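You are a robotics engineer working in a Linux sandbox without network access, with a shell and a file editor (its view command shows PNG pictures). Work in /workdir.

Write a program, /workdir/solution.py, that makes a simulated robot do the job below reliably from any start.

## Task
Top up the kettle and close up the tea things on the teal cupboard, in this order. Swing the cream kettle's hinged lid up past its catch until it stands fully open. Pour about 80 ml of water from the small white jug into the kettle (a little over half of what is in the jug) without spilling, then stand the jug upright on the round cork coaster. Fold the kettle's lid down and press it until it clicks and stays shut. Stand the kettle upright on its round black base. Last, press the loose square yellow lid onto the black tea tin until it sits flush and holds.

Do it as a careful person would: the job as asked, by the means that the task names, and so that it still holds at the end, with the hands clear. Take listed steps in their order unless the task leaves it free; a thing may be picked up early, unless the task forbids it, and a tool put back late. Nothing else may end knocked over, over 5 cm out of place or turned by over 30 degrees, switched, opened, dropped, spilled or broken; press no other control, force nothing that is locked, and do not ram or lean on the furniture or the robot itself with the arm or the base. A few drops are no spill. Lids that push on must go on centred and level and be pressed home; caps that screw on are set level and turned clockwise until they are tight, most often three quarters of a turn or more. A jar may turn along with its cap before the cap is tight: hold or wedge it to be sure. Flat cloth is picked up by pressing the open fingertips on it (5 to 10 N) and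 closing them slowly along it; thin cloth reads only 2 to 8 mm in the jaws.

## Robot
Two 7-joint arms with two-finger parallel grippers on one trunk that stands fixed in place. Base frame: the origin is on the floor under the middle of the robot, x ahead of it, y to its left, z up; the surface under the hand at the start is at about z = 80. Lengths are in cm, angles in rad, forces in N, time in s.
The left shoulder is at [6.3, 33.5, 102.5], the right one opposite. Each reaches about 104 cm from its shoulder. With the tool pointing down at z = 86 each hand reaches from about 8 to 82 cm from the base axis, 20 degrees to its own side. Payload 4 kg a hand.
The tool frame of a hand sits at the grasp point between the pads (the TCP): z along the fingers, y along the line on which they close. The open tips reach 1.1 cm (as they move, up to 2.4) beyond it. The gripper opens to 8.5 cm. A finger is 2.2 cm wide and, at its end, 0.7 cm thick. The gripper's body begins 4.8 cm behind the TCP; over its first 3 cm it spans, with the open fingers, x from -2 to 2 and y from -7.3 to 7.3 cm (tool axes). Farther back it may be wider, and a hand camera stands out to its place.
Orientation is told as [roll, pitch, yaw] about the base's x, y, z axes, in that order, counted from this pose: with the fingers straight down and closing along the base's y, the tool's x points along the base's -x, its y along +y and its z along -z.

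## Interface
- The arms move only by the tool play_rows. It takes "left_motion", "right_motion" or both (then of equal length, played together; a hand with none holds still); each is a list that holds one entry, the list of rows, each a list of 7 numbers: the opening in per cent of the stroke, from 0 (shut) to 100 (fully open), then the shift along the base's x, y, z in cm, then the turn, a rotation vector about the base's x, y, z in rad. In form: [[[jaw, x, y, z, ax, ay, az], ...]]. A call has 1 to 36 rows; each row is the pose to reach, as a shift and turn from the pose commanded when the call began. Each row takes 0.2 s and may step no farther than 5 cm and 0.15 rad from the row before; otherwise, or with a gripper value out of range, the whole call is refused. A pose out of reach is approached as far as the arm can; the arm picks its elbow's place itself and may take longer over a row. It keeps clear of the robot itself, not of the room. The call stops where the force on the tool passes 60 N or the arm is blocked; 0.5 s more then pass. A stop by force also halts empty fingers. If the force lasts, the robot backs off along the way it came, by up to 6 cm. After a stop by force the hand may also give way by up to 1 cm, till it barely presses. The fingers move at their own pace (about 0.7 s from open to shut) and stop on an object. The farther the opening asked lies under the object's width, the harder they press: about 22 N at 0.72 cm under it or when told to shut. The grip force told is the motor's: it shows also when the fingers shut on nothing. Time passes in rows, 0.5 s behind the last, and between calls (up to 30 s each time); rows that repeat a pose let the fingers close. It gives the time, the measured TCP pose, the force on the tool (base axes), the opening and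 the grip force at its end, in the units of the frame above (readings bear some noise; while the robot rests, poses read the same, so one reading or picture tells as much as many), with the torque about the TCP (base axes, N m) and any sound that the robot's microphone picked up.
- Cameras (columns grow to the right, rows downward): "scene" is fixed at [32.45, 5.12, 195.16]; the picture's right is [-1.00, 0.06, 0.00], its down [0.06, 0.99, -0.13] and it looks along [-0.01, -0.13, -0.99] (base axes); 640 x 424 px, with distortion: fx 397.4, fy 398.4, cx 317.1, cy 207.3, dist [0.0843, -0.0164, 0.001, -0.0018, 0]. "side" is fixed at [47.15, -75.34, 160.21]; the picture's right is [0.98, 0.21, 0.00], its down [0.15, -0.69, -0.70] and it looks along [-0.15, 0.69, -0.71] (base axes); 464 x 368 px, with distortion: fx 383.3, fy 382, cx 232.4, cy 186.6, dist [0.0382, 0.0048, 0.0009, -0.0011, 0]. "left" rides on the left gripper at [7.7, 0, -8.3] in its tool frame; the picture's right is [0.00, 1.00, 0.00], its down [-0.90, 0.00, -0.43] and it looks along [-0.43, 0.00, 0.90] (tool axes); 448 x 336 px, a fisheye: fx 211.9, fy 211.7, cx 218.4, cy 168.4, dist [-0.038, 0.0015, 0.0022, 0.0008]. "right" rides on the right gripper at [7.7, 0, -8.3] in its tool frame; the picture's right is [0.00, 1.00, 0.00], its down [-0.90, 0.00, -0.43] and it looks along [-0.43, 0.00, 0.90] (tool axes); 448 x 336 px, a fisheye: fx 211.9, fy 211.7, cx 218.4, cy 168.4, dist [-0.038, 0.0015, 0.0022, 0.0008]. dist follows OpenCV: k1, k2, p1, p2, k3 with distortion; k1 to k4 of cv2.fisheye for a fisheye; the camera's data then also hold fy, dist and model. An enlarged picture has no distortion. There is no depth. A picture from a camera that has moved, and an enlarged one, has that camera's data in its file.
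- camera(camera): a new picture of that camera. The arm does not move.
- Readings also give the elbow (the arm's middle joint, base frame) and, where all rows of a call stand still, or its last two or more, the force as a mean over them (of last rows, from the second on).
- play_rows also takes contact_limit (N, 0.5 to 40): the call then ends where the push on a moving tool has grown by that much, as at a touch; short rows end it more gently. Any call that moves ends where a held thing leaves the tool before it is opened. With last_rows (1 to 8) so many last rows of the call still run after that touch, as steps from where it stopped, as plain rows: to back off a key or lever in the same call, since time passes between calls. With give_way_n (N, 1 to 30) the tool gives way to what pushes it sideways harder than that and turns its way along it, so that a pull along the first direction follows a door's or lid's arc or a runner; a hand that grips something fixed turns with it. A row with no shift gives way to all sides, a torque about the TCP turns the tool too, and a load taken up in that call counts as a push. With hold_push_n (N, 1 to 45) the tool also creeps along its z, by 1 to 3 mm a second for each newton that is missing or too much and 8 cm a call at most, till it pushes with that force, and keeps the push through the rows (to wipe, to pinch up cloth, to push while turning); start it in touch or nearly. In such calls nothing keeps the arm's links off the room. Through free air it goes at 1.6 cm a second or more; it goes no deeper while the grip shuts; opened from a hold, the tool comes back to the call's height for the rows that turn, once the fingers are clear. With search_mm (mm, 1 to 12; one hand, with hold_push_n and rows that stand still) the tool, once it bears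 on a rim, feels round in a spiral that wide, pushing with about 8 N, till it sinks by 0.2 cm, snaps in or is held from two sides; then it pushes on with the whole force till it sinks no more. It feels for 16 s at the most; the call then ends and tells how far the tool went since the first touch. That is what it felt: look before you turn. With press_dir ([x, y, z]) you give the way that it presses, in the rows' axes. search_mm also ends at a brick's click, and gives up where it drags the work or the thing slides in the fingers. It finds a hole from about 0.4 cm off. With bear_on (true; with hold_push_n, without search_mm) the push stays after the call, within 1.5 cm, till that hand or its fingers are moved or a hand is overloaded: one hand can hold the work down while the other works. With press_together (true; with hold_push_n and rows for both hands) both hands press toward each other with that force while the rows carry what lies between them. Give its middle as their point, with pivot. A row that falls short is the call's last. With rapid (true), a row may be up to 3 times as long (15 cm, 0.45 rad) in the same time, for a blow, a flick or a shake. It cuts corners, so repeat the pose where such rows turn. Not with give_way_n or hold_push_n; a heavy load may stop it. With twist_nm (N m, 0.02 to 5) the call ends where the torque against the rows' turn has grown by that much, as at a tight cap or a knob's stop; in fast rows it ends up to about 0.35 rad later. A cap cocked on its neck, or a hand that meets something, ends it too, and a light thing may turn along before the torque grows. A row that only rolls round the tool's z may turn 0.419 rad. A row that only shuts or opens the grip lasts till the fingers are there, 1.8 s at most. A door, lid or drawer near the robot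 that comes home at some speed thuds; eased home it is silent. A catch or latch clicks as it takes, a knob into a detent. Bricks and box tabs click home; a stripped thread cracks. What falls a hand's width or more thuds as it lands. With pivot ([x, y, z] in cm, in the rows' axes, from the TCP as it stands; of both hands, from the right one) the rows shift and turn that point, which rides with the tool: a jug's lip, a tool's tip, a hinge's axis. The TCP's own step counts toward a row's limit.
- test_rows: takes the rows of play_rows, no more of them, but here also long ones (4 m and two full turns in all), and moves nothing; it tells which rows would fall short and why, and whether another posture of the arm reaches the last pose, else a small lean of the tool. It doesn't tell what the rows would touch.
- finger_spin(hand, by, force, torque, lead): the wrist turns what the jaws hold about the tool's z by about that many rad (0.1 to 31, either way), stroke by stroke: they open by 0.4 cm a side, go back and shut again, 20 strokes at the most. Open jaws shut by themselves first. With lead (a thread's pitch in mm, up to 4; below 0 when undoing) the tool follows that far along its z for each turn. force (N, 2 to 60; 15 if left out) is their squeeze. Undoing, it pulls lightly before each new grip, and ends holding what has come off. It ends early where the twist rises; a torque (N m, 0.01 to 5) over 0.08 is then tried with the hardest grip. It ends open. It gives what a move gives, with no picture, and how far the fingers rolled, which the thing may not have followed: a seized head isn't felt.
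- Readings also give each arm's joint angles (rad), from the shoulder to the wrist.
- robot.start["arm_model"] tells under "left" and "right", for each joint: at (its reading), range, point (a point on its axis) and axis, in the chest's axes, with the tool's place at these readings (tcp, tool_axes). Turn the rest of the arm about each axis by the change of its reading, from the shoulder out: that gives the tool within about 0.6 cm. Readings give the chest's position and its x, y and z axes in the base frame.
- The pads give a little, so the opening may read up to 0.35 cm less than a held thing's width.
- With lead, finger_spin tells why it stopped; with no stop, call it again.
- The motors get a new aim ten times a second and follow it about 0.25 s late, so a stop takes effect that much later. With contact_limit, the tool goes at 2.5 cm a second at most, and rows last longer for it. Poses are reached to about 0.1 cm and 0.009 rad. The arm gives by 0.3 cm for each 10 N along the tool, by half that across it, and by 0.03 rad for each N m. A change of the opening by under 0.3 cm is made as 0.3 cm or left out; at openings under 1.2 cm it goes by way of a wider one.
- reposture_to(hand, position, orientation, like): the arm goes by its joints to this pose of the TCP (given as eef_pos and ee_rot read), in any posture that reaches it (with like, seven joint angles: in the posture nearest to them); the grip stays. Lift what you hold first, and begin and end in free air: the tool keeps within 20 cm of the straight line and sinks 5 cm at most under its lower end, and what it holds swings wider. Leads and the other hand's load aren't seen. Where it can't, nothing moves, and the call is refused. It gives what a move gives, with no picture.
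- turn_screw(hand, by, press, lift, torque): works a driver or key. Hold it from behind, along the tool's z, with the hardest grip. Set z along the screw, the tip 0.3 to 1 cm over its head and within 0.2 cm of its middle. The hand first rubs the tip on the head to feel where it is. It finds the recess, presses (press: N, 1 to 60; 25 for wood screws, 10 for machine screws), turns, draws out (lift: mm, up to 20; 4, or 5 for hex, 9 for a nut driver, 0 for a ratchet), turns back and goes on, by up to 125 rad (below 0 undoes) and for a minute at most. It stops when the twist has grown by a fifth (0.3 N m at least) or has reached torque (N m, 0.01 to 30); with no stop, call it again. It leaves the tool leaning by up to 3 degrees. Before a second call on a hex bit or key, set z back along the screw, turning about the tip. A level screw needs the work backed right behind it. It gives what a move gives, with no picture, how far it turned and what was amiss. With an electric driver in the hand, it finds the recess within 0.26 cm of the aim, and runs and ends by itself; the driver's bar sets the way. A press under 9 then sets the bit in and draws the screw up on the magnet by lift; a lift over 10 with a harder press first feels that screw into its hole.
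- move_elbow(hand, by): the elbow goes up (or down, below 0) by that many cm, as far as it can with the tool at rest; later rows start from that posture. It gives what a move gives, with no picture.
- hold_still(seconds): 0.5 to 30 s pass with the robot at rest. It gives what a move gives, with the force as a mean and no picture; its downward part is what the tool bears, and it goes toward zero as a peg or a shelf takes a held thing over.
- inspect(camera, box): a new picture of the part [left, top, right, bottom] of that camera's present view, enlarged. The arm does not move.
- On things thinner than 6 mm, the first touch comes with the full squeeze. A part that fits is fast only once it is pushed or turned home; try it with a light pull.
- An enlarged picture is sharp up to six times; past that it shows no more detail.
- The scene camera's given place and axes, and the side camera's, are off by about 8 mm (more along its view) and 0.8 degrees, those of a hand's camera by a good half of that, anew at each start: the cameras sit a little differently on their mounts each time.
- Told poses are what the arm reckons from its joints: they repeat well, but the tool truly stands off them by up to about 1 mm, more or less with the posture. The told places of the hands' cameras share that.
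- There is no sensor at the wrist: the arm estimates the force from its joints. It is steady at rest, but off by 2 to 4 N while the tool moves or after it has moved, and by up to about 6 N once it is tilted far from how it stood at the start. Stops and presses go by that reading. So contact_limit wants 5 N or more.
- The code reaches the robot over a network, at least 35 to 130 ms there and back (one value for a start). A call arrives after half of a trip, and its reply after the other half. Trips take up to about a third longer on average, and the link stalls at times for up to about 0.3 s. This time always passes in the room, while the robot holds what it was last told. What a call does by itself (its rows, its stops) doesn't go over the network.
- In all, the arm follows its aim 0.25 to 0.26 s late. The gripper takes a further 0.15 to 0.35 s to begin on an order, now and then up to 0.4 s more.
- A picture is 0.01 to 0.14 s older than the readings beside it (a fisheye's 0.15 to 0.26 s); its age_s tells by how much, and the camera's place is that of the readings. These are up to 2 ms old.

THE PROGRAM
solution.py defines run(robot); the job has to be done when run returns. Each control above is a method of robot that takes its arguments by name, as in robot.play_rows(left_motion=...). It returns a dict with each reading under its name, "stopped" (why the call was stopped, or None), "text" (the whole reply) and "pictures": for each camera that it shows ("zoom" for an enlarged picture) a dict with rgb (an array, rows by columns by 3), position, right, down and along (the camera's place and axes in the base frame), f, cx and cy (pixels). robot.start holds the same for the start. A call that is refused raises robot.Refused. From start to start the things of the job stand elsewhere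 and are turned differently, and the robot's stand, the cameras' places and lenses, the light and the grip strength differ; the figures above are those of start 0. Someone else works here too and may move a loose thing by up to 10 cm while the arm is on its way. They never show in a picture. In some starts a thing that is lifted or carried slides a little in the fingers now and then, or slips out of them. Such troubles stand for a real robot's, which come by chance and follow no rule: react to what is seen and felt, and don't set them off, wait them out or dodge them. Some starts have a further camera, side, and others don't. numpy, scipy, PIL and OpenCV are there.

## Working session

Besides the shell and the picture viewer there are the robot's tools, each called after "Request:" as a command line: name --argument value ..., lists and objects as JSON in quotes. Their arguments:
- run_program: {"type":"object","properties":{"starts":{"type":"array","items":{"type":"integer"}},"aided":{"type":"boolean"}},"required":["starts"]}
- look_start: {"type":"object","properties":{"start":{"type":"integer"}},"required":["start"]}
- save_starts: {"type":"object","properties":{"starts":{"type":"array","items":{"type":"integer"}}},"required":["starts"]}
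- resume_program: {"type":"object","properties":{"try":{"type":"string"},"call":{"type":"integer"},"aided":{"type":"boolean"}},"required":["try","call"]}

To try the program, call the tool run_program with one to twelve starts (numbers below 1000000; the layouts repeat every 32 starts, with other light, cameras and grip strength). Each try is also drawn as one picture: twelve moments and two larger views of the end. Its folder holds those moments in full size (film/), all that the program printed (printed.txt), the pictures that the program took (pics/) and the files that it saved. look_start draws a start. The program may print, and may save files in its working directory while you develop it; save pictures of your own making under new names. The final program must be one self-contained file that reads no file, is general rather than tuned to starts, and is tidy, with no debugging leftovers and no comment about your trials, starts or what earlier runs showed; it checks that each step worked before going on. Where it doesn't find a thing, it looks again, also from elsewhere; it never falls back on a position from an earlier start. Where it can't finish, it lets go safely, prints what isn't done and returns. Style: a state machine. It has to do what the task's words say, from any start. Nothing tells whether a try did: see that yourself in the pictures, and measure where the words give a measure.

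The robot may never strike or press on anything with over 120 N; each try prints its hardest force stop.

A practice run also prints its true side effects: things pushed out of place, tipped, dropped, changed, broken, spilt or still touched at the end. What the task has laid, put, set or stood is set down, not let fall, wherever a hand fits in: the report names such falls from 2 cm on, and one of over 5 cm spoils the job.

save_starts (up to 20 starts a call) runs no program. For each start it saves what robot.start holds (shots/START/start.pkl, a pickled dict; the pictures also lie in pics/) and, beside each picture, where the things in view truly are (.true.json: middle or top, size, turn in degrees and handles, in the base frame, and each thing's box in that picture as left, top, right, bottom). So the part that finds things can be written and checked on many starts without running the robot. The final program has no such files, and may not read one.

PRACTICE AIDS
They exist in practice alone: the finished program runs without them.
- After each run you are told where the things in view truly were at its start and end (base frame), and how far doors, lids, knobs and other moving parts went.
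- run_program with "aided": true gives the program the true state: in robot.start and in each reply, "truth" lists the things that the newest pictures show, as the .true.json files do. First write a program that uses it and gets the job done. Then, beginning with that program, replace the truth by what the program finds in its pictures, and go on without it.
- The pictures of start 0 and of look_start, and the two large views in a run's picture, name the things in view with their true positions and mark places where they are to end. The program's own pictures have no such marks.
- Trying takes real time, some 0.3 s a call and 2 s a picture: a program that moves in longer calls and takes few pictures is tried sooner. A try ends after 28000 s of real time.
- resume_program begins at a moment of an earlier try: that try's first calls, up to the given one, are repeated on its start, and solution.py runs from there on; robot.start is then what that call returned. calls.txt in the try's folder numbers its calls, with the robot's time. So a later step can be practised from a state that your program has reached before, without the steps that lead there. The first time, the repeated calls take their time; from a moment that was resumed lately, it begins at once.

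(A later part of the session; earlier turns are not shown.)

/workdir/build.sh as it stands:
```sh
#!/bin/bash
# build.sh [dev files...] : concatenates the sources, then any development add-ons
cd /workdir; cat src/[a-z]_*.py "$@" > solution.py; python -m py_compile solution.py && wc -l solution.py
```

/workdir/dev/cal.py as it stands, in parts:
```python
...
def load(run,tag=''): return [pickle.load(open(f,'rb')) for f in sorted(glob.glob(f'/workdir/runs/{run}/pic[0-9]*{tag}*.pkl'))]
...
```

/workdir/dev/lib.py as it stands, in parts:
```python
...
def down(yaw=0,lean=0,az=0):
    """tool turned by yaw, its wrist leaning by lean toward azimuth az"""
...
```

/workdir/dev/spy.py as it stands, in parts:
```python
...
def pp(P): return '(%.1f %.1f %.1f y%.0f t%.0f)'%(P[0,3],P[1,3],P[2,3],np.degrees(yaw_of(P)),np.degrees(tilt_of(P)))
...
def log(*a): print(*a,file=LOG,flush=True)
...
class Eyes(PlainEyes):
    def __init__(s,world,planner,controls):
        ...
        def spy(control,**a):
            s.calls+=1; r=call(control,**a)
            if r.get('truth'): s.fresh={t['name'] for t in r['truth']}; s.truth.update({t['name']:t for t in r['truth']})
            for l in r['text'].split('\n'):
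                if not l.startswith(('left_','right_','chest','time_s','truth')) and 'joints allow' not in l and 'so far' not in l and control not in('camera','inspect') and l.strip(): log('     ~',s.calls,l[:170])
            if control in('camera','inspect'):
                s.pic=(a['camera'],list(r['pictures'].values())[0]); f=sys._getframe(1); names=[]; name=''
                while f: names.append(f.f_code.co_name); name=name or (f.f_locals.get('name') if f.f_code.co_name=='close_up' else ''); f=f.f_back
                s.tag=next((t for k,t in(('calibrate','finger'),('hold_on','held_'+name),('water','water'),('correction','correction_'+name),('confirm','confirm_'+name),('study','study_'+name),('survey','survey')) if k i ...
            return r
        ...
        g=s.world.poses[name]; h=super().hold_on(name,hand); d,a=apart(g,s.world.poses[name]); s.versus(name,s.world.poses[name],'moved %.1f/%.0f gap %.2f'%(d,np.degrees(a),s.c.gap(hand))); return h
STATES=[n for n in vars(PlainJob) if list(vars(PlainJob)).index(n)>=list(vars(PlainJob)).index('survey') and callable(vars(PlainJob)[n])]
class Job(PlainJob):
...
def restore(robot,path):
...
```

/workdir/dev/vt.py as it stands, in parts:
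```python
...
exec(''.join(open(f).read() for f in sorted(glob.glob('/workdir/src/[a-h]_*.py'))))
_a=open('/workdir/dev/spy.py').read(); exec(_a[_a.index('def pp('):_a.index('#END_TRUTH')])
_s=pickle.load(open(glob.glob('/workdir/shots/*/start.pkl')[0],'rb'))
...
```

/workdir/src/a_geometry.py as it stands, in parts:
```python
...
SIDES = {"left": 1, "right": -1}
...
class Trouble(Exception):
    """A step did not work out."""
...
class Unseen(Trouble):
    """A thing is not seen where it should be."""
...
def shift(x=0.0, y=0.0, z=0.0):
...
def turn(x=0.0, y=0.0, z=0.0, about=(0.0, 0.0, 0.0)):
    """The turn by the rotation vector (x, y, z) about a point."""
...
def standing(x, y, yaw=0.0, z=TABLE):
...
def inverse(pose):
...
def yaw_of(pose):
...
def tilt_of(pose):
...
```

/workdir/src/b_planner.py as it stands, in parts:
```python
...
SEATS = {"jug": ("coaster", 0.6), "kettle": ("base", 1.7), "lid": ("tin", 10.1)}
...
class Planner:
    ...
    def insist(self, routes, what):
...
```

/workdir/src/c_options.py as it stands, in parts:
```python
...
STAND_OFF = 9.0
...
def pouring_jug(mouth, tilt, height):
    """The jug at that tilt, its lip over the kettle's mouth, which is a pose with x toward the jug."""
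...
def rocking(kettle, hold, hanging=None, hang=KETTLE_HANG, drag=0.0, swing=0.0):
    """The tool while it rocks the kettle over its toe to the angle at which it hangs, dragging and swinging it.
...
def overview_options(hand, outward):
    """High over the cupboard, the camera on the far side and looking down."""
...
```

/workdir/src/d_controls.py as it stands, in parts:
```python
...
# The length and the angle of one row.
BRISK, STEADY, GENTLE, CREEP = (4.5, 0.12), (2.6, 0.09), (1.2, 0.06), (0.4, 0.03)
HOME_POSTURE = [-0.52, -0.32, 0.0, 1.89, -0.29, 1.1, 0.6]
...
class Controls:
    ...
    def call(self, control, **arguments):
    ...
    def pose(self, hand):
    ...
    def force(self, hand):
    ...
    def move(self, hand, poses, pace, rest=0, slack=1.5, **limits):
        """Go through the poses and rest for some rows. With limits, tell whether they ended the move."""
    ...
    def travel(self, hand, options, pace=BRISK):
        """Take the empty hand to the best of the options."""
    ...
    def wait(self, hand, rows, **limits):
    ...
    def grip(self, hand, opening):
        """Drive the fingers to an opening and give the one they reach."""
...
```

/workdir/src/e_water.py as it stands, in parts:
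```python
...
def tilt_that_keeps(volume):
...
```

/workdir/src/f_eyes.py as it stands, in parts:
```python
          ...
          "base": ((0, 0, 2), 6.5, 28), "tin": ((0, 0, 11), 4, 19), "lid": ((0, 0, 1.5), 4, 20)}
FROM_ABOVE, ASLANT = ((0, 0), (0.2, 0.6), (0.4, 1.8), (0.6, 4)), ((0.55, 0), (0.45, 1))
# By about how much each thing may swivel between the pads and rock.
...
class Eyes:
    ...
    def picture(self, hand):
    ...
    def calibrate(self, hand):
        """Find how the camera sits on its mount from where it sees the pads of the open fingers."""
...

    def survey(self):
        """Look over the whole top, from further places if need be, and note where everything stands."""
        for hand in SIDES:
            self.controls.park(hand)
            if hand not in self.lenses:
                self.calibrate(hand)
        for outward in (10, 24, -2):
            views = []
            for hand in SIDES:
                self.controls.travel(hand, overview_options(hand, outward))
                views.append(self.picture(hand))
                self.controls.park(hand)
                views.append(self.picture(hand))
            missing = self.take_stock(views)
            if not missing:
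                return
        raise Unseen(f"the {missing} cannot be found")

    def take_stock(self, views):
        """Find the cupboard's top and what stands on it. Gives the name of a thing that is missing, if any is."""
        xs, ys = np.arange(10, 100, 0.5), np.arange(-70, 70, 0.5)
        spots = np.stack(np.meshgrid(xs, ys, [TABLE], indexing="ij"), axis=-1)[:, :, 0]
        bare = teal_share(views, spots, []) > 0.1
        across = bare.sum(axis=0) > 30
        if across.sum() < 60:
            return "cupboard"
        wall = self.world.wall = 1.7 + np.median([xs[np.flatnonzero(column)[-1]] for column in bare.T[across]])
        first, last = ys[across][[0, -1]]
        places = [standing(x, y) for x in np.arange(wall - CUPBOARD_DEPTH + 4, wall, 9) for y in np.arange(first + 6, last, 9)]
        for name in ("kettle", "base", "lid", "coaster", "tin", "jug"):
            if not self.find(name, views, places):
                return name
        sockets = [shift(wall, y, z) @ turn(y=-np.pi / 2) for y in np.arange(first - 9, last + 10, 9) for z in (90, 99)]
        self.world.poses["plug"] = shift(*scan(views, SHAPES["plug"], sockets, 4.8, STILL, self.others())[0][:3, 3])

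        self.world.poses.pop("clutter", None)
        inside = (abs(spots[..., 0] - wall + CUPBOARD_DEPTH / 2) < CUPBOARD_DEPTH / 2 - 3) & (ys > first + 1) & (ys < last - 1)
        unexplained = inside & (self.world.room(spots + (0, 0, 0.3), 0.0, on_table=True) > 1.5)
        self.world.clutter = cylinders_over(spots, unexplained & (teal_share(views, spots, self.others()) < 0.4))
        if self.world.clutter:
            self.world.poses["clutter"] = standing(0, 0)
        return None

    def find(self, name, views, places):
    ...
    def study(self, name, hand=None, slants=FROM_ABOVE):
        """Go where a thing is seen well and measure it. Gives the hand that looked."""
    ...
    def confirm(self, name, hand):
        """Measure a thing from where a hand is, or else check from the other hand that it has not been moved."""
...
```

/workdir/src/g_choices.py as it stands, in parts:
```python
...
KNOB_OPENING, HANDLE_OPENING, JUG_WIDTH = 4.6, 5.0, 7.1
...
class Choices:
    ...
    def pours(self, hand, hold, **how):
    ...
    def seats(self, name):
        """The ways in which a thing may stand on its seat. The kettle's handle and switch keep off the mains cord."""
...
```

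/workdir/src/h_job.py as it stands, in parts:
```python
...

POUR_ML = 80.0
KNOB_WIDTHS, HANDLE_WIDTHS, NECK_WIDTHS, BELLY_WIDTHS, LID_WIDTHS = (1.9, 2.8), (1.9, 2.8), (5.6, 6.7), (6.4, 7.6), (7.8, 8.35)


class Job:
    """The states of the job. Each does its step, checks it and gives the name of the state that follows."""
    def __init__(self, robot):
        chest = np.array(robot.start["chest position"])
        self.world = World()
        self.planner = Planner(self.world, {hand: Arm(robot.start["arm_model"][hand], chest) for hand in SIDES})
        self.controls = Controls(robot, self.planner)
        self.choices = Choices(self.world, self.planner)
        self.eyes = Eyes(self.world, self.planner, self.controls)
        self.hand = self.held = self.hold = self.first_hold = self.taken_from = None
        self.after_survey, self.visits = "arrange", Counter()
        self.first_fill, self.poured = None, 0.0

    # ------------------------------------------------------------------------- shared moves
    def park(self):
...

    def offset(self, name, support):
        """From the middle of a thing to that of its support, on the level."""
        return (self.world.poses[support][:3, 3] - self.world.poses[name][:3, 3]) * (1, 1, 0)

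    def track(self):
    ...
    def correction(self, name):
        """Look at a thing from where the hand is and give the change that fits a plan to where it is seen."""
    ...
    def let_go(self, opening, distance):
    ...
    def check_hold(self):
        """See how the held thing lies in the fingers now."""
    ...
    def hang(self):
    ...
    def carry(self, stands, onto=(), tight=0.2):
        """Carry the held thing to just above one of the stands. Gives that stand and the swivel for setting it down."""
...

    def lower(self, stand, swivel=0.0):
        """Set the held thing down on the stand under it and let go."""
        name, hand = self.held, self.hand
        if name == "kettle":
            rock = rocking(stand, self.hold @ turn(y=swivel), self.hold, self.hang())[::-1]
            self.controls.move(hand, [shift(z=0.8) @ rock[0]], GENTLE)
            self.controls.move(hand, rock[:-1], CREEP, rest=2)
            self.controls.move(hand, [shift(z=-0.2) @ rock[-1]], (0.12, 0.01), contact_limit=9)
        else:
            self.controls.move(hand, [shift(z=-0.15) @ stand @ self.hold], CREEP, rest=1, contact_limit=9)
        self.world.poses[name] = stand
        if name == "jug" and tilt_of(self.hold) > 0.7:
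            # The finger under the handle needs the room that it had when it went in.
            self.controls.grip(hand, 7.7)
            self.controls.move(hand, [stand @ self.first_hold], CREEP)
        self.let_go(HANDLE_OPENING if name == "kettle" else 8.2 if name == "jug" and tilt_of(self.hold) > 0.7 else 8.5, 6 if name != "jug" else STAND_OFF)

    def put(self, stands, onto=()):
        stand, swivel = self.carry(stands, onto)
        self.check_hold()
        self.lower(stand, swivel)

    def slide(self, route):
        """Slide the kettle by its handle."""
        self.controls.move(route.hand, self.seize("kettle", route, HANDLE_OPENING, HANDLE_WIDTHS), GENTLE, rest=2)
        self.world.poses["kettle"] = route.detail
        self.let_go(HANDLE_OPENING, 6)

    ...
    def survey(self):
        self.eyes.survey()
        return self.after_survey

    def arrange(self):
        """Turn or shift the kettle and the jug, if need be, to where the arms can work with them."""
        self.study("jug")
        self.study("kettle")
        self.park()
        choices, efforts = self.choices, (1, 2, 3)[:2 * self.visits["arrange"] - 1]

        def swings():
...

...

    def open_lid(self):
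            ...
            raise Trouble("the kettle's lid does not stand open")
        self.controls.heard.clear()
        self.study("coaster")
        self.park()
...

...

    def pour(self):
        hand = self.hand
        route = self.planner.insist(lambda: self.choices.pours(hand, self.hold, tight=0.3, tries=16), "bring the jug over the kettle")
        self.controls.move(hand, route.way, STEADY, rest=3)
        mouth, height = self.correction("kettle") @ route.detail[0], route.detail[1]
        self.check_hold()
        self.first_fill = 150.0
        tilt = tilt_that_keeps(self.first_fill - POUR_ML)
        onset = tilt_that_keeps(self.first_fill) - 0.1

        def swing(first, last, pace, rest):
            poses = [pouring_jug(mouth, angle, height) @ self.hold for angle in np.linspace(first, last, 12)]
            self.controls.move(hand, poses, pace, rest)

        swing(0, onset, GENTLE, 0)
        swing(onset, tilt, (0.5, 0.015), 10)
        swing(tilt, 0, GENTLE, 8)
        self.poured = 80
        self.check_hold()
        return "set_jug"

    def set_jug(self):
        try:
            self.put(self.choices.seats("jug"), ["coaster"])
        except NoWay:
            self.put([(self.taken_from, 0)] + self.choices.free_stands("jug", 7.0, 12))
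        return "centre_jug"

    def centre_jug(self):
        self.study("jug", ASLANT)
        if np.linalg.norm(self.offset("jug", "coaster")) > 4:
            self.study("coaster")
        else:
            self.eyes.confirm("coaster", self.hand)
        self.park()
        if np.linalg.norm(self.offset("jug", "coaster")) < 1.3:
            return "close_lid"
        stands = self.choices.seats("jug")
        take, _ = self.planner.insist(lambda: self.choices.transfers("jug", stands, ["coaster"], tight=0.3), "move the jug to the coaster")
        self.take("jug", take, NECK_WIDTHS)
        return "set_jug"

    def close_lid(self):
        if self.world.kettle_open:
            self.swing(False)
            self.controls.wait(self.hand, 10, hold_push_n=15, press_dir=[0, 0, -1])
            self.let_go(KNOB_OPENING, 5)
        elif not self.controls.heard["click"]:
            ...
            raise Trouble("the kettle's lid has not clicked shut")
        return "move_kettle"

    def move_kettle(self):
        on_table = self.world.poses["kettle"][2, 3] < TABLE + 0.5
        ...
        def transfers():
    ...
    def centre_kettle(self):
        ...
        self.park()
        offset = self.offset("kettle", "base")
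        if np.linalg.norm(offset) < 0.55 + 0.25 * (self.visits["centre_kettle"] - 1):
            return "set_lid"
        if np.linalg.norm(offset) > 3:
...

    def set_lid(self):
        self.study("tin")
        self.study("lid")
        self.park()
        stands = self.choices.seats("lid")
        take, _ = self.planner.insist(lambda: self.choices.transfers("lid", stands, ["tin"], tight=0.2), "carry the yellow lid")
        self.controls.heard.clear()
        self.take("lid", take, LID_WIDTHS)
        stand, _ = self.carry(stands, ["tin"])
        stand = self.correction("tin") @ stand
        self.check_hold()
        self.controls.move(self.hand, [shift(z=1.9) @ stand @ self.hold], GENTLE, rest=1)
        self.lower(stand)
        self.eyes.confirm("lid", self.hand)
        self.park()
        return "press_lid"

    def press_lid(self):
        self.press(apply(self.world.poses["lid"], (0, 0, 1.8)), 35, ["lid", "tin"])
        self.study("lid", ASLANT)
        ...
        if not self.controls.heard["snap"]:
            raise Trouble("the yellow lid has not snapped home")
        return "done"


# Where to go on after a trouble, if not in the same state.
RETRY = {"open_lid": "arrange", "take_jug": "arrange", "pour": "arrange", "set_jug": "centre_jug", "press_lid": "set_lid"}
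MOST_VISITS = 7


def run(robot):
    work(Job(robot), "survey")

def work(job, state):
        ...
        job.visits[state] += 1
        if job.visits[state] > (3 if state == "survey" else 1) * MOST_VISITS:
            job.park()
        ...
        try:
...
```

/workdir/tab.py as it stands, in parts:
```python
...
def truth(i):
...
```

```bash
cd /workdir; python - <<'E'
def sub(path,a,b):
    s=open(path).read(); assert s.count(a)==1,(path,a,s.count(a)); open(path,'w').write(s.replace(a,b))
def between(path,a,b,new):
    s=open(path).read(); i=s.index(a); j=s.index(b,i) if b else len(s); open(path,'w').write(s[:i]+new+s[j:])
e='src/f_eyes.py'
between(e,'    def survey(self):','    def take_stock','''    def survey(self, outward):
        """Look over the whole top, from the parked hands and from that far to their sides, and note where everything stands."""
        for hand in SIDES:
            self.controls.park(hand)
            if hand not in self.lenses:
                self.calibrate(hand)
        views = []
        for hand in SIDES:
            self.controls.travel(hand, overview_options(hand, outward))
            views.append(self.picture(hand))
            self.controls.park(hand)
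            views.append(self.picture(hand))
        self.take_stock(views)

''')
sub(e,'''"""Find the cupboard's top and what stands on it. Gives the name of a thing that is missing, if any is."""''','''"""Find the cupboard's top and what stands on it."""''')
sub(e,'''            return "cupboard"''','''            raise Unseen("the cupboard cannot be found")''')
sub(e,'''                return name
''','''                raise Unseen(f"the {name} cannot be found")
''')
sub(e,'''            self.world.poses["clutter"] = standing(0, 0)
        return None
''','''            self.world.poses["clutter"] = standing(0, 0)
''')
sub(e,'''FROM_ABOVE, ASLANT = ((0, 0), (0.2, 0.6), (0.4, 1.8), (0.6, 4)), ((0.55, 0), (0.45, 1))''',
'''# The slants to look from, with their costs.
FROM_ABOVE, ASLANT = ((0, 0), (0.2, 0.6), (0.4, 1.8), (0.6, 4)), ((0.5, 0), (0.42, 0.7), (0.58, 1))''')
j='src/h_job.py'
sub(j,'''        self.first_fill, self.poured = None, 0.0
''','''        self.first_fill, self.short_pours = None, 0
''')
sub(j,'''POUR_ML = 80.0
''','''POUR_ML, LEAST_ML, SHARE_POURED = 80.0, 64.0, 0.56
OUTLOOKS = (10, 24, -2, 17, 31)
''')
sub(j,'''    def offset(self, name, support):
        """From the middle of a thing to that of its support, on the level."""
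        return (self.world.poses[support][:3, 3] - self.world.poses[name][:3, 3]) * (1, 1, 0)
''','''    def gauge(self):
        """Measure the jug and give the ml in it, or None if its water line shows from none of the slants."""
        for slants in (ASLANT, ((0.35, 0),), ((0.6, 0),)):
            self.study("jug", slants)
            fill = water_seen(self.eyes.last_view, self.world.poses["jug"])
            if fill:
                return fill
        return None

    def offset(self, name):
        """From the middle of a thing to that of its seat, on the level."""
        return (self.world.poses[SEATS[name][0]][:3, 3] - self.world.poses[name][:3, 3]) * (1, 1, 0)
''')
between(j,'    def lower(self','    def slide(','''    def lower(self, stand, swivel=0.0):
        """Set the held thing down on the stand under it and let go."""
        name, hand = self.held, self.hand
        if name == "kettle":
            rock = rocking(stand, self.hold @ turn(y=swivel), self.hold, self.hang())[::-1]
            self.controls.move(hand, [shift(z=0.8) @ rock[0]], GENTLE)
            self.controls.move(hand, rock[:-1], CREEP, rest=2)
            self.controls.move(hand, [shift(z=-0.2) @ rock[-1]], FEEL, contact_limit=9)
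        else:
            self.controls.move(hand, [shift(z=-0.15) @ stand @ self.hold], CREEP, rest=1, contact_limit=9)
        self.world.poses[name] = stand
        if name == "jug" and tilt_of(self.hold) > 0.7:
            # The finger in the handle has to leave by the way that it came in.
            self.controls.grip(hand, JUG_WIDTH + 0.6)
            self.controls.move(hand, [stand @ self.first_hold], CREEP)
        self.let_go(*RELEASES[name])

    def put(self, stands, onto=()):
        """Carry the held thing to one of the stands, see that all is as expected and set it down."""
        stand, swivel = self.carry(stands, onto)
        for seat in onto:
            self.correction(seat)
        self.check_hold()
        self.lower(stand, swivel)

''')
sub(j,'''KNOB_WIDTHS, HANDLE_WIDTHS, NECK_WIDTHS, BELLY_WIDTHS, LID_WIDTHS = (1.9, 2.8), (1.9, 2.8), (5.6, 6.7), (6.4, 7.6), (7.8, 8.35)
''','''KNOB_WIDTHS, HANDLE_WIDTHS, NECK_WIDTHS, BELLY_WIDTHS, LID_WIDTHS = (1.9, 2.8), (1.9, 2.8), (5.6, 6.7), (6.4, 7.6), (7.8, 8.35)
# How far the fingers open to let go of each thing, and how far they draw back.
RELEASES = {"kettle": (HANDLE_OPENING, 6), "jug": (8.2, STAND_OFF), "lid": (8.5, 6)}
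''')
sub(j,'''        self.world.poses["kettle"] = route.detail
        self.let_go(HANDLE_OPENING, 6)''','''        self.world.poses["kettle"] = route.detail
        self.let_go(*RELEASES["kettle"])''')
sub(j,'''        self.eyes.survey()
        return self.after_survey
''','''        self.eyes.survey(OUTLOOKS[(self.visits["survey"] - 1) % len(OUTLOOKS)])
        self.visits["survey"] = 0
        return self.after_survey
''')
sub(j,'''        self.study("jug")
        self.study("kettle")
        self.park()
        choices''','''        if not self.first_fill:
            self.first_fill = self.gauge() or POUR_ML / SHARE_POURED
        else:
            self.study("jug")
        self.study("kettle")
        self.park()
        choices''')
between(j,'    def pour(self):','    def set_jug','''    def pour(self):
        """Tip the jug just so far that it keeps what is to stay in it, with an eye on how it lies in the fingers."""
        hand = self.hand
        route = self.planner.insist(lambda: self.choices.pours(hand, self.hold, tight=0.3, tries=16), "bring the jug over the kettle")
        self.controls.move(hand, route.way, STEADY, rest=3)
        mouth, height = self.correction("kettle") @ route.detail[0], route.detail[1]
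        self.check_hold()
        goal = tilt_that_keeps(self.first_fill - POUR_ML) + 0.04 * max(0, self.short_pours - 1)

        def tip(last, pace, rest):
            tilts = np.linspace(self.hang(), last, 12)
            self.controls.move(hand, [pouring_jug(mouth, tilt, height) @ self.hold for tilt in tilts], pace, rest)

        try:
            tip(tilt_that_keeps(self.first_fill) - 0.1, GENTLE, 0)
            tip(goal - 0.1, TRICKLE, 2)
            self.check_hold()
            tip(goal, TRICKLE, 4)
            self.check_hold()
            if self.hang() < goal - 0.04:
                tip(goal, TRICKLE, 10)
        finally:
            tip(0, GENTLE, 8)
        self.check_hold()
        return "set_jug"

''')
between(j,'    def centre_jug(self):','    def close_lid','''    def centre_jug(self):
        """See that enough has been poured and that the jug stands well within the coaster."""
        fill = self.gauge()
        if np.linalg.norm(self.offset("jug")) > 4:
            self.study("coaster")
        else:
            self.eyes.confirm("coaster", self.hand)
        self.park()
        if self.world.kettle_open and fill and self.first_fill - fill < LEAST_ML:
            self.short_pours += 1
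            return "arrange"
        if np.linalg.norm(self.offset("jug")) < 1.3:
            return "close_lid"
        stands = self.choices.seats("jug")
        take, _ = self.planner.insist(lambda: self.choices.transfers("jug", stands, ["coaster"], tight=0.3), "move the jug to the coaster")
        self.take("jug", take, NECK_WIDTHS)
        return "set_jug"

''')
sub(j,'offset = self.offset("kettle", "base")','offset = self.offset("kettle")')
sub(j,'''        return "move_kettle"

    def move_kettle''','''        return "centre_kettle" if np.linalg.norm(self.offset("kettle")) < 3 else "move_kettle"

    def move_kettle''')
sub(j,'''        if np.linalg.norm(offset) < 0.55 + 0.25 * (self.visits["centre_kettle"] - 1):
            return "set_lid"''','''        if np.linalg.norm(offset) < 0.55 + 0.25 * (self.visits["centre_kettle"] - 1):
            return "review" if self.controls.heard["snap"] else "set_lid"''')
sub(j,'''        self.controls.heard.clear()
        self.study("coaster")''','''        self.controls.heard["click"] = 0
        self.study("coaster")''')
sub(j,'''        self.controls.heard.clear()
        self.take("lid"''','''        self.controls.heard["snap"] = 0
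        self.take("lid"''')
sub(j,'''            raise Trouble("the yellow lid has not snapped home")
        return "done"
''','''            raise Trouble("the yellow lid has not snapped home")
        return "review"

    def review(self):
        """See from the parked hands that the jug and the kettle still stand where they were put."""
        for name, remedy in (("jug", "centre_jug"), ("kettle", "centre_kettle")):
            self.eyes.confirm(name, "left" if self.world.poses[name][1, 3] > 0 else "right")
            if np.linalg.norm(self.offset(name)) > 2.5:
                return remedy
        return "done"
''')
sub(j,'''(3 if state == "survey" else 1) * MOST_VISITS''','MOST_VISITS')
sub('src/d_controls.py','''BRISK, STEADY, GENTLE, CREEP = (4.5, 0.12), (2.6, 0.09), (1.2, 0.06), (0.4, 0.03)''','''BRISK, STEADY, GENTLE, CREEP, TRICKLE, FEEL = (4.5, 0.12), (2.6, 0.09), (1.2, 0.06), (0.4, 0.03), (0.5, 0.015), (0.12, 0.01)''')
s=open('dev/spy.py').read()
s=s.replace("('water','water'),","")
s=s.replace("STATES=[","""_water_seen=water_seen
def water_seen(view,jug):
    r=_water_seen(view,jug); log('   water',r and round(r)); return r
STATES=[""")
open('dev/spy.py','w').write(s)
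E
cat > dev/r_lid.py <<'E'
def run(robot):
    job,state=restore(robot,'/workdir/runs/026_start66/state141.pkl'); s=job; c=job.controls; job.state='t'
    s.study("tin"); s.study("lid"); s.park()
    stands = s.choices.seats("lid")
    take, _ = s.planner.insist(lambda: s.choices.transfers("lid", stands, ["tin"], tight=0.2), "carry the yellow lid")
    s.take("lid", take, LID_WIDTHS); stand,_=s.carry(stands,["tin"]); s.check_hold(); h=s.hand
    pickle.dump(dict(stand=stand,hold=s.hold,h=h),open('lid.pkl','wb')); log('calls',s.eyes.calls)
    for dx,dy,mm in ((0,0,0),(.1,0,0),(.2,0,0),(-.1,0,0),(-.2,0,0),(0,.1,0),(0,.2,0),(0,-.1,0),(0,-.2,0)):
        P=stand@shift(dx,dy); c.move(h,[shift(z=1.9)@P@s.hold],GENTLE,rest=2); f0=c.force(h)
        st=c.move(h,[shift(z=0.1)@P@s.hold],FEEL,rest=1,contact_limit=6)
        log(dx,dy,st,pp(c.pose(h)@inverse(s.hold)),c.force(h)-f0)
        c.move(h,[shift(z=2)@c.pose(h)],CREEP,rest=1); 
        s.check_hold()
E
./build.sh dev/spy.py dev/r_lid.py
```

```text
1767 solution.py
```

Request:
resume_program --try "026_start66" --call 141 --aided true

```text
start 66: the program ran to its end; ended at 462 s after 52 calls; force stops 0; side effects: tea tin/cap is still touched; picture: runs/030_start66/film.png
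truly, at the start (base frame, cm): kettle lid middle [56.5, -12.5, 99.9], turned to -0.0 degrees (shut 0.0, open 82.0); milk jug middle [32.0, 1.9, 85.0], turned -91.0 degrees; kettle middle [53.7, -12.4, 89.8], turned 178.0 degrees; coaster middle [33.2, 25.4, 80.3], turned -39.0 degrees; electric kettle base top [57.4, -42.9, 81.7], turned -2.0 degrees; tea tin middle [52.8, 5.6, 85.6], turned -106.0 degrees
truly, at the end (base frame, cm): kettle lid middle [57.6, -43.1, 101.5], turned to -0.0 degrees (shut 0.0, open 82.0); milk jug middle [32.0, 27.1, 85.6], turned 127.0 degrees; kettle middle [56.8, -45.8, 91.4], turned -106.0 degrees; coaster middle [33.2, 25.4, 80.3], turned -39.0 degrees; electric kettle base top [57.4, -42.9, 81.7], turned -2.0 degrees; tea tin middle [52.8, 5.6, 85.6], turned -106.0 degrees; lid middle [53.1, 5.5, 94.1], turned -16.0 degrees; kettle plug middle [66.8, -46.0, 98.0], turned -90.0 degrees; kettle switch middle [46.9, -45.5, 83.8], turned to 0.0 degrees (shut 0.0, open 14.0); dial middle [57.0, 38.0, 84.8], turned to 0.0 degrees (shut 0.0, open 355.0); kitchen timer middle [57.0, 38.0, 81.7], turned -90.0 degrees; teaspoon middle [35.0, 37.0, 80.7], turned 10.0 degrees; kettle base middle [57.4, -42.9, 81.1], turned -92.0 degrees; kettle cord middle [66.9, -48.5, 84.5]
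truly, parts that move: kettle lid turns from 0 (shut) to 82 (open) degrees: -0 at the start, -0 to 82 on the way, -0 at the end; kettle switch turns from 0 (shut) to 14 (open) degrees: 0 at the start, 0 to 0 on the way, 0 at the end; dial turns from 0 (shut) to 355 (open) degrees: 0 at the start, 0 to 0 on the way, 0 at the end; left tea cupboard door turns from 0 (shut) to 108 (open) degrees: 0 at the start, 0 to 0 on the way, 0 at the end
```

```bash
cd /workdir; cut -c1-170 runs/030_start66/log.txt; tail -5 runs/030_start66/calls.txt | cut -c1-200
```

```text
   000 l study_tin (52.9 5.5 80.0 y-16 t0) s1.00/64 err [ 0.1  -0.13  0.03] y0 true tilt 0
   001 l study_lid (46.2 26.9 80.0 y89 t0) s0.90/80 err [ 0.16 -0.06  0.  ] y-1 true tilt 0
   002 l correction_lid (46.1 27.0 80.0 y89 t0) s0.98/85 err [ 0.11 -0.03  0.  ] y-1 true tilt 0
   003 l held_lid (46.0 26.9 83.0 y89 t1) moved 0.1/1 gap 8.17 err [ 0.12 -0.06 -0.  ] y-1 true tilt 0
   004 l held_lid (52.9 5.5 93.1 y75 t0) moved 0.0/0 gap 8.17 err [ 0.07 -0.14  0.01] y-0 true tilt 1
calls 16
     ~ 18 stopped in row 13 (left hand): the force on the tool changed by as much as was asked; the commanded pose now lies on the row's line, as far along as the tool go
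0 0 True (52.9 5.4 91.2 y74 t0) [ 1.6  0.  -0.7]
   005 l held_lid (52.9 5.5 93.2 y74 t3) moved 0.0/3 gap 8.17 err [ 0.01 -0.15 -0.  ] y0 true tilt 3
     ~ 22 stopped in row 12 (left hand): the force on the tool changed by as much as was asked; the commanded pose now lies on the row's line, as far along as the tool go
0.1 0 True (52.9 5.6 91.3 y74 t0) [-0.7 -0.5  2.4]
   006 l held_lid (52.9 5.6 93.3 y74 t0) moved 0.0/0 gap 8.17 err [ 0.11 -0.13 -0.  ] y0 true tilt 0
     ~ 26 stopped in row 12 (left hand): the force on the tool changed by as much as was asked; the commanded pose now lies on the row's line, as far along as the tool go
0.2 0 True (53.0 5.6 91.3 y74 t0) [-0.8  1.4  3.1]
   007 l held_lid (52.9 5.7 93.3 y74 t0) moved 0.0/0 gap 8.17 err [ 0.02 -0.12 -0.01] y0 true tilt 0
-0.1 0 False (52.9 5.4 90.2 y74 t0) [0.3 0.3 3.2]
   008 l held_lid (52.9 5.4 92.3 y74 t0) moved 0.0/0 gap 8.17 err [ 0.06 -0.12 -0.03] y0 true tilt 1
-0.2 0 False (52.9 5.3 90.2 y74 t0) [-1.4 -1.6  1. ]
   009 l held_lid (52.9 5.3 92.3 y74 t0) moved 0.0/0 gap 8.17 err [ 0.   -0.1   0.07] y0 true tilt 1
0 0.1 False (52.8 5.4 90.2 y74 t0) [ 0.2 -1.   2.6]
   010 l held_lid (52.8 5.5 92.2 y74 t1) moved 0.0/0 gap 8.17 err [ 0.08 -0.12 -0.01] y0 true tilt 1
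     ~ 42 stopped in row 12 (left hand): the force on the tool changed by as much as was asked; the commanded pose now lies on the row's line, as far along as the tool go
0 0.2 True (52.8 5.4 91.3 y75 t1) [-1.  -0.6 -0.6]
   011 l held_lid (52.7 5.5 93.3 y75 t2) moved 0.0/1 gap 8.17 err [ 0.   -0.15 -0.01] y-0 true tilt 1
     ~ 46 stopped in row 11 (left hand): the force on the tool changed by as much as was asked; the commanded pose now lies on the row's line, as far along as the tool go
0 -0.1 True (53.0 5.4 91.3 y74 t0) [ 3.6 -0.9  1. ]
   012 l held_lid (53.0 5.4 93.3 y74 t0) moved 0.0/0 gap 8.17 err [ 0.08 -0.07 -0.02] y0 true tilt 1
     ~ 50 stopped in row 12 (left hand): the force on the tool changed by as much as was asked; the commanded pose now lies on the row's line, as far along as the tool go
0 -0.2 True (53.1 5.4 91.2 y74 t0) [ 0.8 -0.5 -0.8]
   013 l held_lid (53.1 5.4 93.2 y74 t2) moved 0.0/2 gap 8.17 err [-0.   -0.12  0.03] y0 true tilt 2
189 454.8 s inspect
190 456.8 s play_rows
191 459.8 s play_rows
192 462.2 s play_rows
193 462.3 s inspect
```

```bash
cd /workdir; cat > dev/r_lid2.py <<'E'
def run(robot):
    job,state=restore(robot,'/workdir/runs/026_start66/state141.pkl'); s=job; c=job.controls; job.state='t'
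    D=pickle.load(open('/workdir/runs/030_start66/lid.pkl','rb')); stand,s.hold,h=D['stand'],D['hold'],D['h']; s.first_hold=s.hold; s.hand=h; s.held='lid'; c.openings[h]=0
    s.world.poses['tin']=standing(*stand[:2,3],yaw_of(stand))
    for dx,dy,yaw in ((-.12,.04,0),(0,0,0),(.2,0,0),(0,-.25,0),(.2,.3,0),(-.45,.1,0),(-.12,.04,.05)):
        P=stand@shift(dx,dy)@turn(z=yaw); c.move(h,[shift(z=1.9)@P@s.hold],GENTLE,rest=2)
        st=c.move(h,[shift(z=0.1)@P@s.hold],FEEL,rest=1,contact_limit=6); t=c.readings['time_s']
        log(dx,dy,st,pp(c.pose(h)@inverse(s.hold)))
        if st:
            c.wait(h,30,hold_push_n=8,press_dir=[0,0,-1],search_mm=5); log(c.readings['text'][:600].split('time_s')[0])
            log('  after',pp(c.pose(h)@inverse(s.hold)),c.force(h),'%.1f s'%(c.readings['time_s']-t))
        c.move(h,[shift(z=2.5)@c.pose(h)],CREEP,rest=1); 
        s.check_hold(); c.call('camera',camera='scene'); t=s.eyes.truth['tea tin']; log('   tin',t['centre'],t['yaw'],t['tilt'])
E
./build.sh dev/spy.py dev/r_lid2.py
```

```text
1767 solution.py
```

Request:
resume_program --try "030_start66" --call 157 --aided true

```text
start 66: the program ran to its end; ended at 530 s after 40 calls; force stops 0; side effects: tea tin/cap is still touched; picture: runs/031_start66/film.png
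truly, at the start (base frame, cm): kettle lid middle [56.5, -12.5, 99.9], turned to -0.0 degrees (shut 0.0, open 82.0); milk jug middle [32.0, 1.9, 85.0], turned -91.0 degrees; kettle middle [53.7, -12.4, 89.8], turned 178.0 degrees; coaster middle [33.2, 25.4, 80.3], turned -39.0 degrees; electric kettle base top [57.4, -42.9, 81.7], turned -2.0 degrees; tea tin middle [52.8, 5.6, 85.6], turned -106.0 degrees
truly, at the end (base frame, cm): kettle lid middle [57.6, -43.1, 101.5], turned to -0.0 degrees (shut 0.0, open 82.0); milk jug middle [32.0, 27.1, 85.6], turned 127.0 degrees; kettle middle [56.8, -45.8, 91.4], turned -106.0 degrees; coaster middle [33.2, 25.4, 80.3], turned -39.0 degrees; electric kettle base top [57.4, -42.9, 81.7], turned -2.0 degrees; tea tin middle [53.6, 5.6, 85.6], turned -105.0 degrees; lid middle [53.3, 5.7, 94.2], turned -14.0 degrees; kettle plug middle [66.8, -46.0, 98.0], turned -90.0 degrees; kettle switch middle [46.9, -45.5, 83.8], turned to 0.0 degrees (shut 0.0, open 14.0); dial middle [57.0, 38.0, 84.8], turned to 0.0 degrees (shut 0.0, open 355.0); kitchen timer middle [57.0, 38.0, 81.7], turned -90.0 degrees; teaspoon middle [35.0, 37.0, 80.7], turned 10.0 degrees; kettle base middle [57.4, -42.9, 81.1], turned -92.0 degrees; kettle cord middle [66.9, -48.5, 84.5]
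truly, parts that move: kettle lid turns from 0 (shut) to 82 (open) degrees: -0 at the start, -0 to -0 on the way, -0 at the end; kettle switch turns from 0 (shut) to 14 (open) degrees: 0 at the start, 0 to 0 on the way, 0 at the end; dial turns from 0 (shut) to 355 (open) degrees: 0 at the start, 0 to 0 on the way, 0 at the end; left tea cupboard door turns from 0 (shut) to 108 (open) degrees: 0 at the start, 0 to 0 on the way, 0 at the end
```

```bash
cd /workdir; grep -v "stopped in row" runs/031_start66/log.txt | cut -c1-330; cat runs/031_start66/printed.txt | tail
```

```text
-0.12 0.04 False (52.9 5.4 90.3 y74 t0)
   000 l held_lid (52.9 5.4 92.7 y74 t1) moved 0.0/0 gap 8.17 err [ 0.07 -0.13  0.03] y0 true tilt 1
   tin [52.8, 5.6, 85.6] -106.0 0
0 0 False (52.9 5.4 90.2 y74 t0)
   002 l held_lid (52.9 5.5 92.7 y74 t0) moved 0.0/0 gap 8.17 err [ 0.03 -0.13 -0.02] y0 true tilt 0
   tin [52.8, 5.6, 85.6] -106.0 0
0.2 0 True (52.9 5.6 91.3 y74 t0)
     ~ 13 the left tool went since the first touch: [0.27, 0.47, -0.1]

  after (53.2 6.1 91.2 y76 t1) [1.1 1.2 7.7] 17.2 s
   004 l held_lid (53.1 6.1 93.3 y76 t1) moved 0.0/1 gap 8.17 err [ 0.04 -0.07 -0.03] y0 true tilt 1
   tin [53.1, 5.9, 85.6] -104.0 0
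0 -0.25 True (53.2 5.4 91.3 y75 t0)
     ~ 19 the left tool went since the first touch: [0.23, 0.43, -0.02]

  after (53.4 5.8 91.3 y77 t0) [-3.6 -1.3  8.2] 17.2 s
   006 l held_lid (53.5 5.9 93.3 y77 t1) moved 0.1/1 gap 8.17 err [-0.   -0.07  0.03] y1 true tilt 1
   tin [53.1, 6.0, 85.6] -103.0 0
0.2 0.3 True (52.7 5.8 91.3 y74 t0)
     ~ 25 the left tool went since the first touch: [0.42, -0.25, -0.61]

  after (53.1 5.5 90.7 y74 t1) [0.3 1.6 1.7] 14.6 s
   008 l held_lid (53.3 5.5 93.3 y74 t9) moved 0.0/8 gap 8.17 err [ 0.02 -0.06  0.  ] y1 true tilt 10
   tin [53.2, 5.5, 85.6] -105.0 0
-0.45 0.1 True (52.7 5.1 91.2 y74 t0)
     ~ 31 the left tool went since the first touch: [0.49, -0.22, 0.0]

  after (53.1 4.8 91.2 y74 t0) [1.3 4.4 9.1] 17.2 s
   010 l held_lid (53.0 4.7 93.3 y74 t1) moved 0.0/1 gap 8.17 err [ 0.01 -0.08 -0.02] y0 true tilt 1
   tin [53.4, 5.2, 85.6] -106.0 0
-0.12 0.04 True (52.9 5.3 91.3 y77 t0)
     ~ 37 the left tool went since the first touch: [0.47, 0.28, -0.5]

  after (53.4 5.6 90.8 y76 t1) [0.1 2.2 1.3] 14.5 s
   012 l held_lid (53.4 5.5 93.3 y76 t8) moved 0.1/7 gap 8.17 err [ 0.03 -0.15  0.  ] y0 true tilt 8
   tin [53.6, 5.6, 85.6] -105.0 0
```

```bash
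cd /workdir; cat > dev/ed.py <<'E'
def sub(path,a,b):
    path='/workdir/src/'+path; s=open(path).read(); assert s.count(a)==1,(path,a,s.count(a)); open(path,'w').write(s.replace(a,b))
def between(path,a,b,new):
    path='/workdir/src/'+path; s=open(path).read(); i=s.index(a); j=s.index(b,i) if b else len(s); open(path,'w').write(s[:i]+new+s[j:])
E
python - <<'E'
exec(open('/workdir/dev/ed.py').read())
j='h_job.py'
between(j,'    def set_lid(self):','    def press_lid','''    def set_lid(self):
        """Put the yellow lid on the tin, which is measured by the hand that carries the lid."""
        self.study("lid")
        self.park()
        take, _ = self.planner.insist(lambda: self.choices.transfers("lid", self.choices.seats("lid"), ["tin"], tight=0.2),
                                      "carry the yellow lid")
        self.hand = take.hand
        self.study("tin")
        self.park()
        self.take("lid", take, LID_WIDTHS)
        stand, _ = self.carry(self.choices.seats("lid"), ["tin"])
        stand = self.correction("tin") @ stand
        self.check_hold()
        self.lower(self.feel_for_neck(stand))
        self.eyes.confirm("lid", self.hand)
        self.park()
        return "press_lid"

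''')
sub(j,'''    def slide(self, route):''','''    def feel_for_neck(self, stand):
        """The place near a stand where the held lid sinks level over the tin's neck. It is lifted between tries, not to drag the tin."""
        for step in sorted(product(range(-2, 3), repeat=2), key=np.linalg.norm):
            place = stand @ shift(*LID_PLAY * np.array(step))
            self.controls.move(self.hand, [shift(z=1.7) @ place @ self.hold], GENTLE, rest=2)
            self.controls.move(self.hand, [shift(z=0.2) @ place @ self.hold], FEEL, contact_limit=6)
            self.check_hold()
            height = self.world.poses["lid"][2, 3] - stand[2, 3]
            if height < 0.6 and self.hang() < 0.07:
                return place
            self.controls.move(self.hand, [shift(z=2.2 - height) @ self.controls.pose(self.hand)], CREEP)
        raise Trouble("the yellow lid does not go down over the tin")

    def slide(self, route):''')
sub(j,'OUTLOOKS = (10, 24, -2, 17, 31)\n','OUTLOOKS, LID_PLAY = (10, 24, -2, 17, 31), 0.14\n')
E
./build.sh dev/spy.py; cat last.sh; cat > dev/sum.sh <<'E'
#!/bin/bash
# sum.sh NNN : the notable lines of a batch
for d in /workdir/runs/$1_*; do echo "== $(basename $d): $(grep -oE '^[a-z_]+ call' $d/log.txt | cut -d' ' -f1 | tr '\n' ' ')| water $(grep -E '^   water' $d/log.txt | awk '{printf $2" "}')| lid looks $(grep -c held_lid $d/log.txt)"; grep -E '!!|TROUBLE|thud|left the tool' $d/log.txt | cut -c1-150; grep -v "^$" $d/printed.txt | tail -4 | cut -c1-200; done
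E
chmod +x dev/sum.sh
```

```text
1768 solution.py
ls -d /workdir/runs/* | tail -${1:-1}
```

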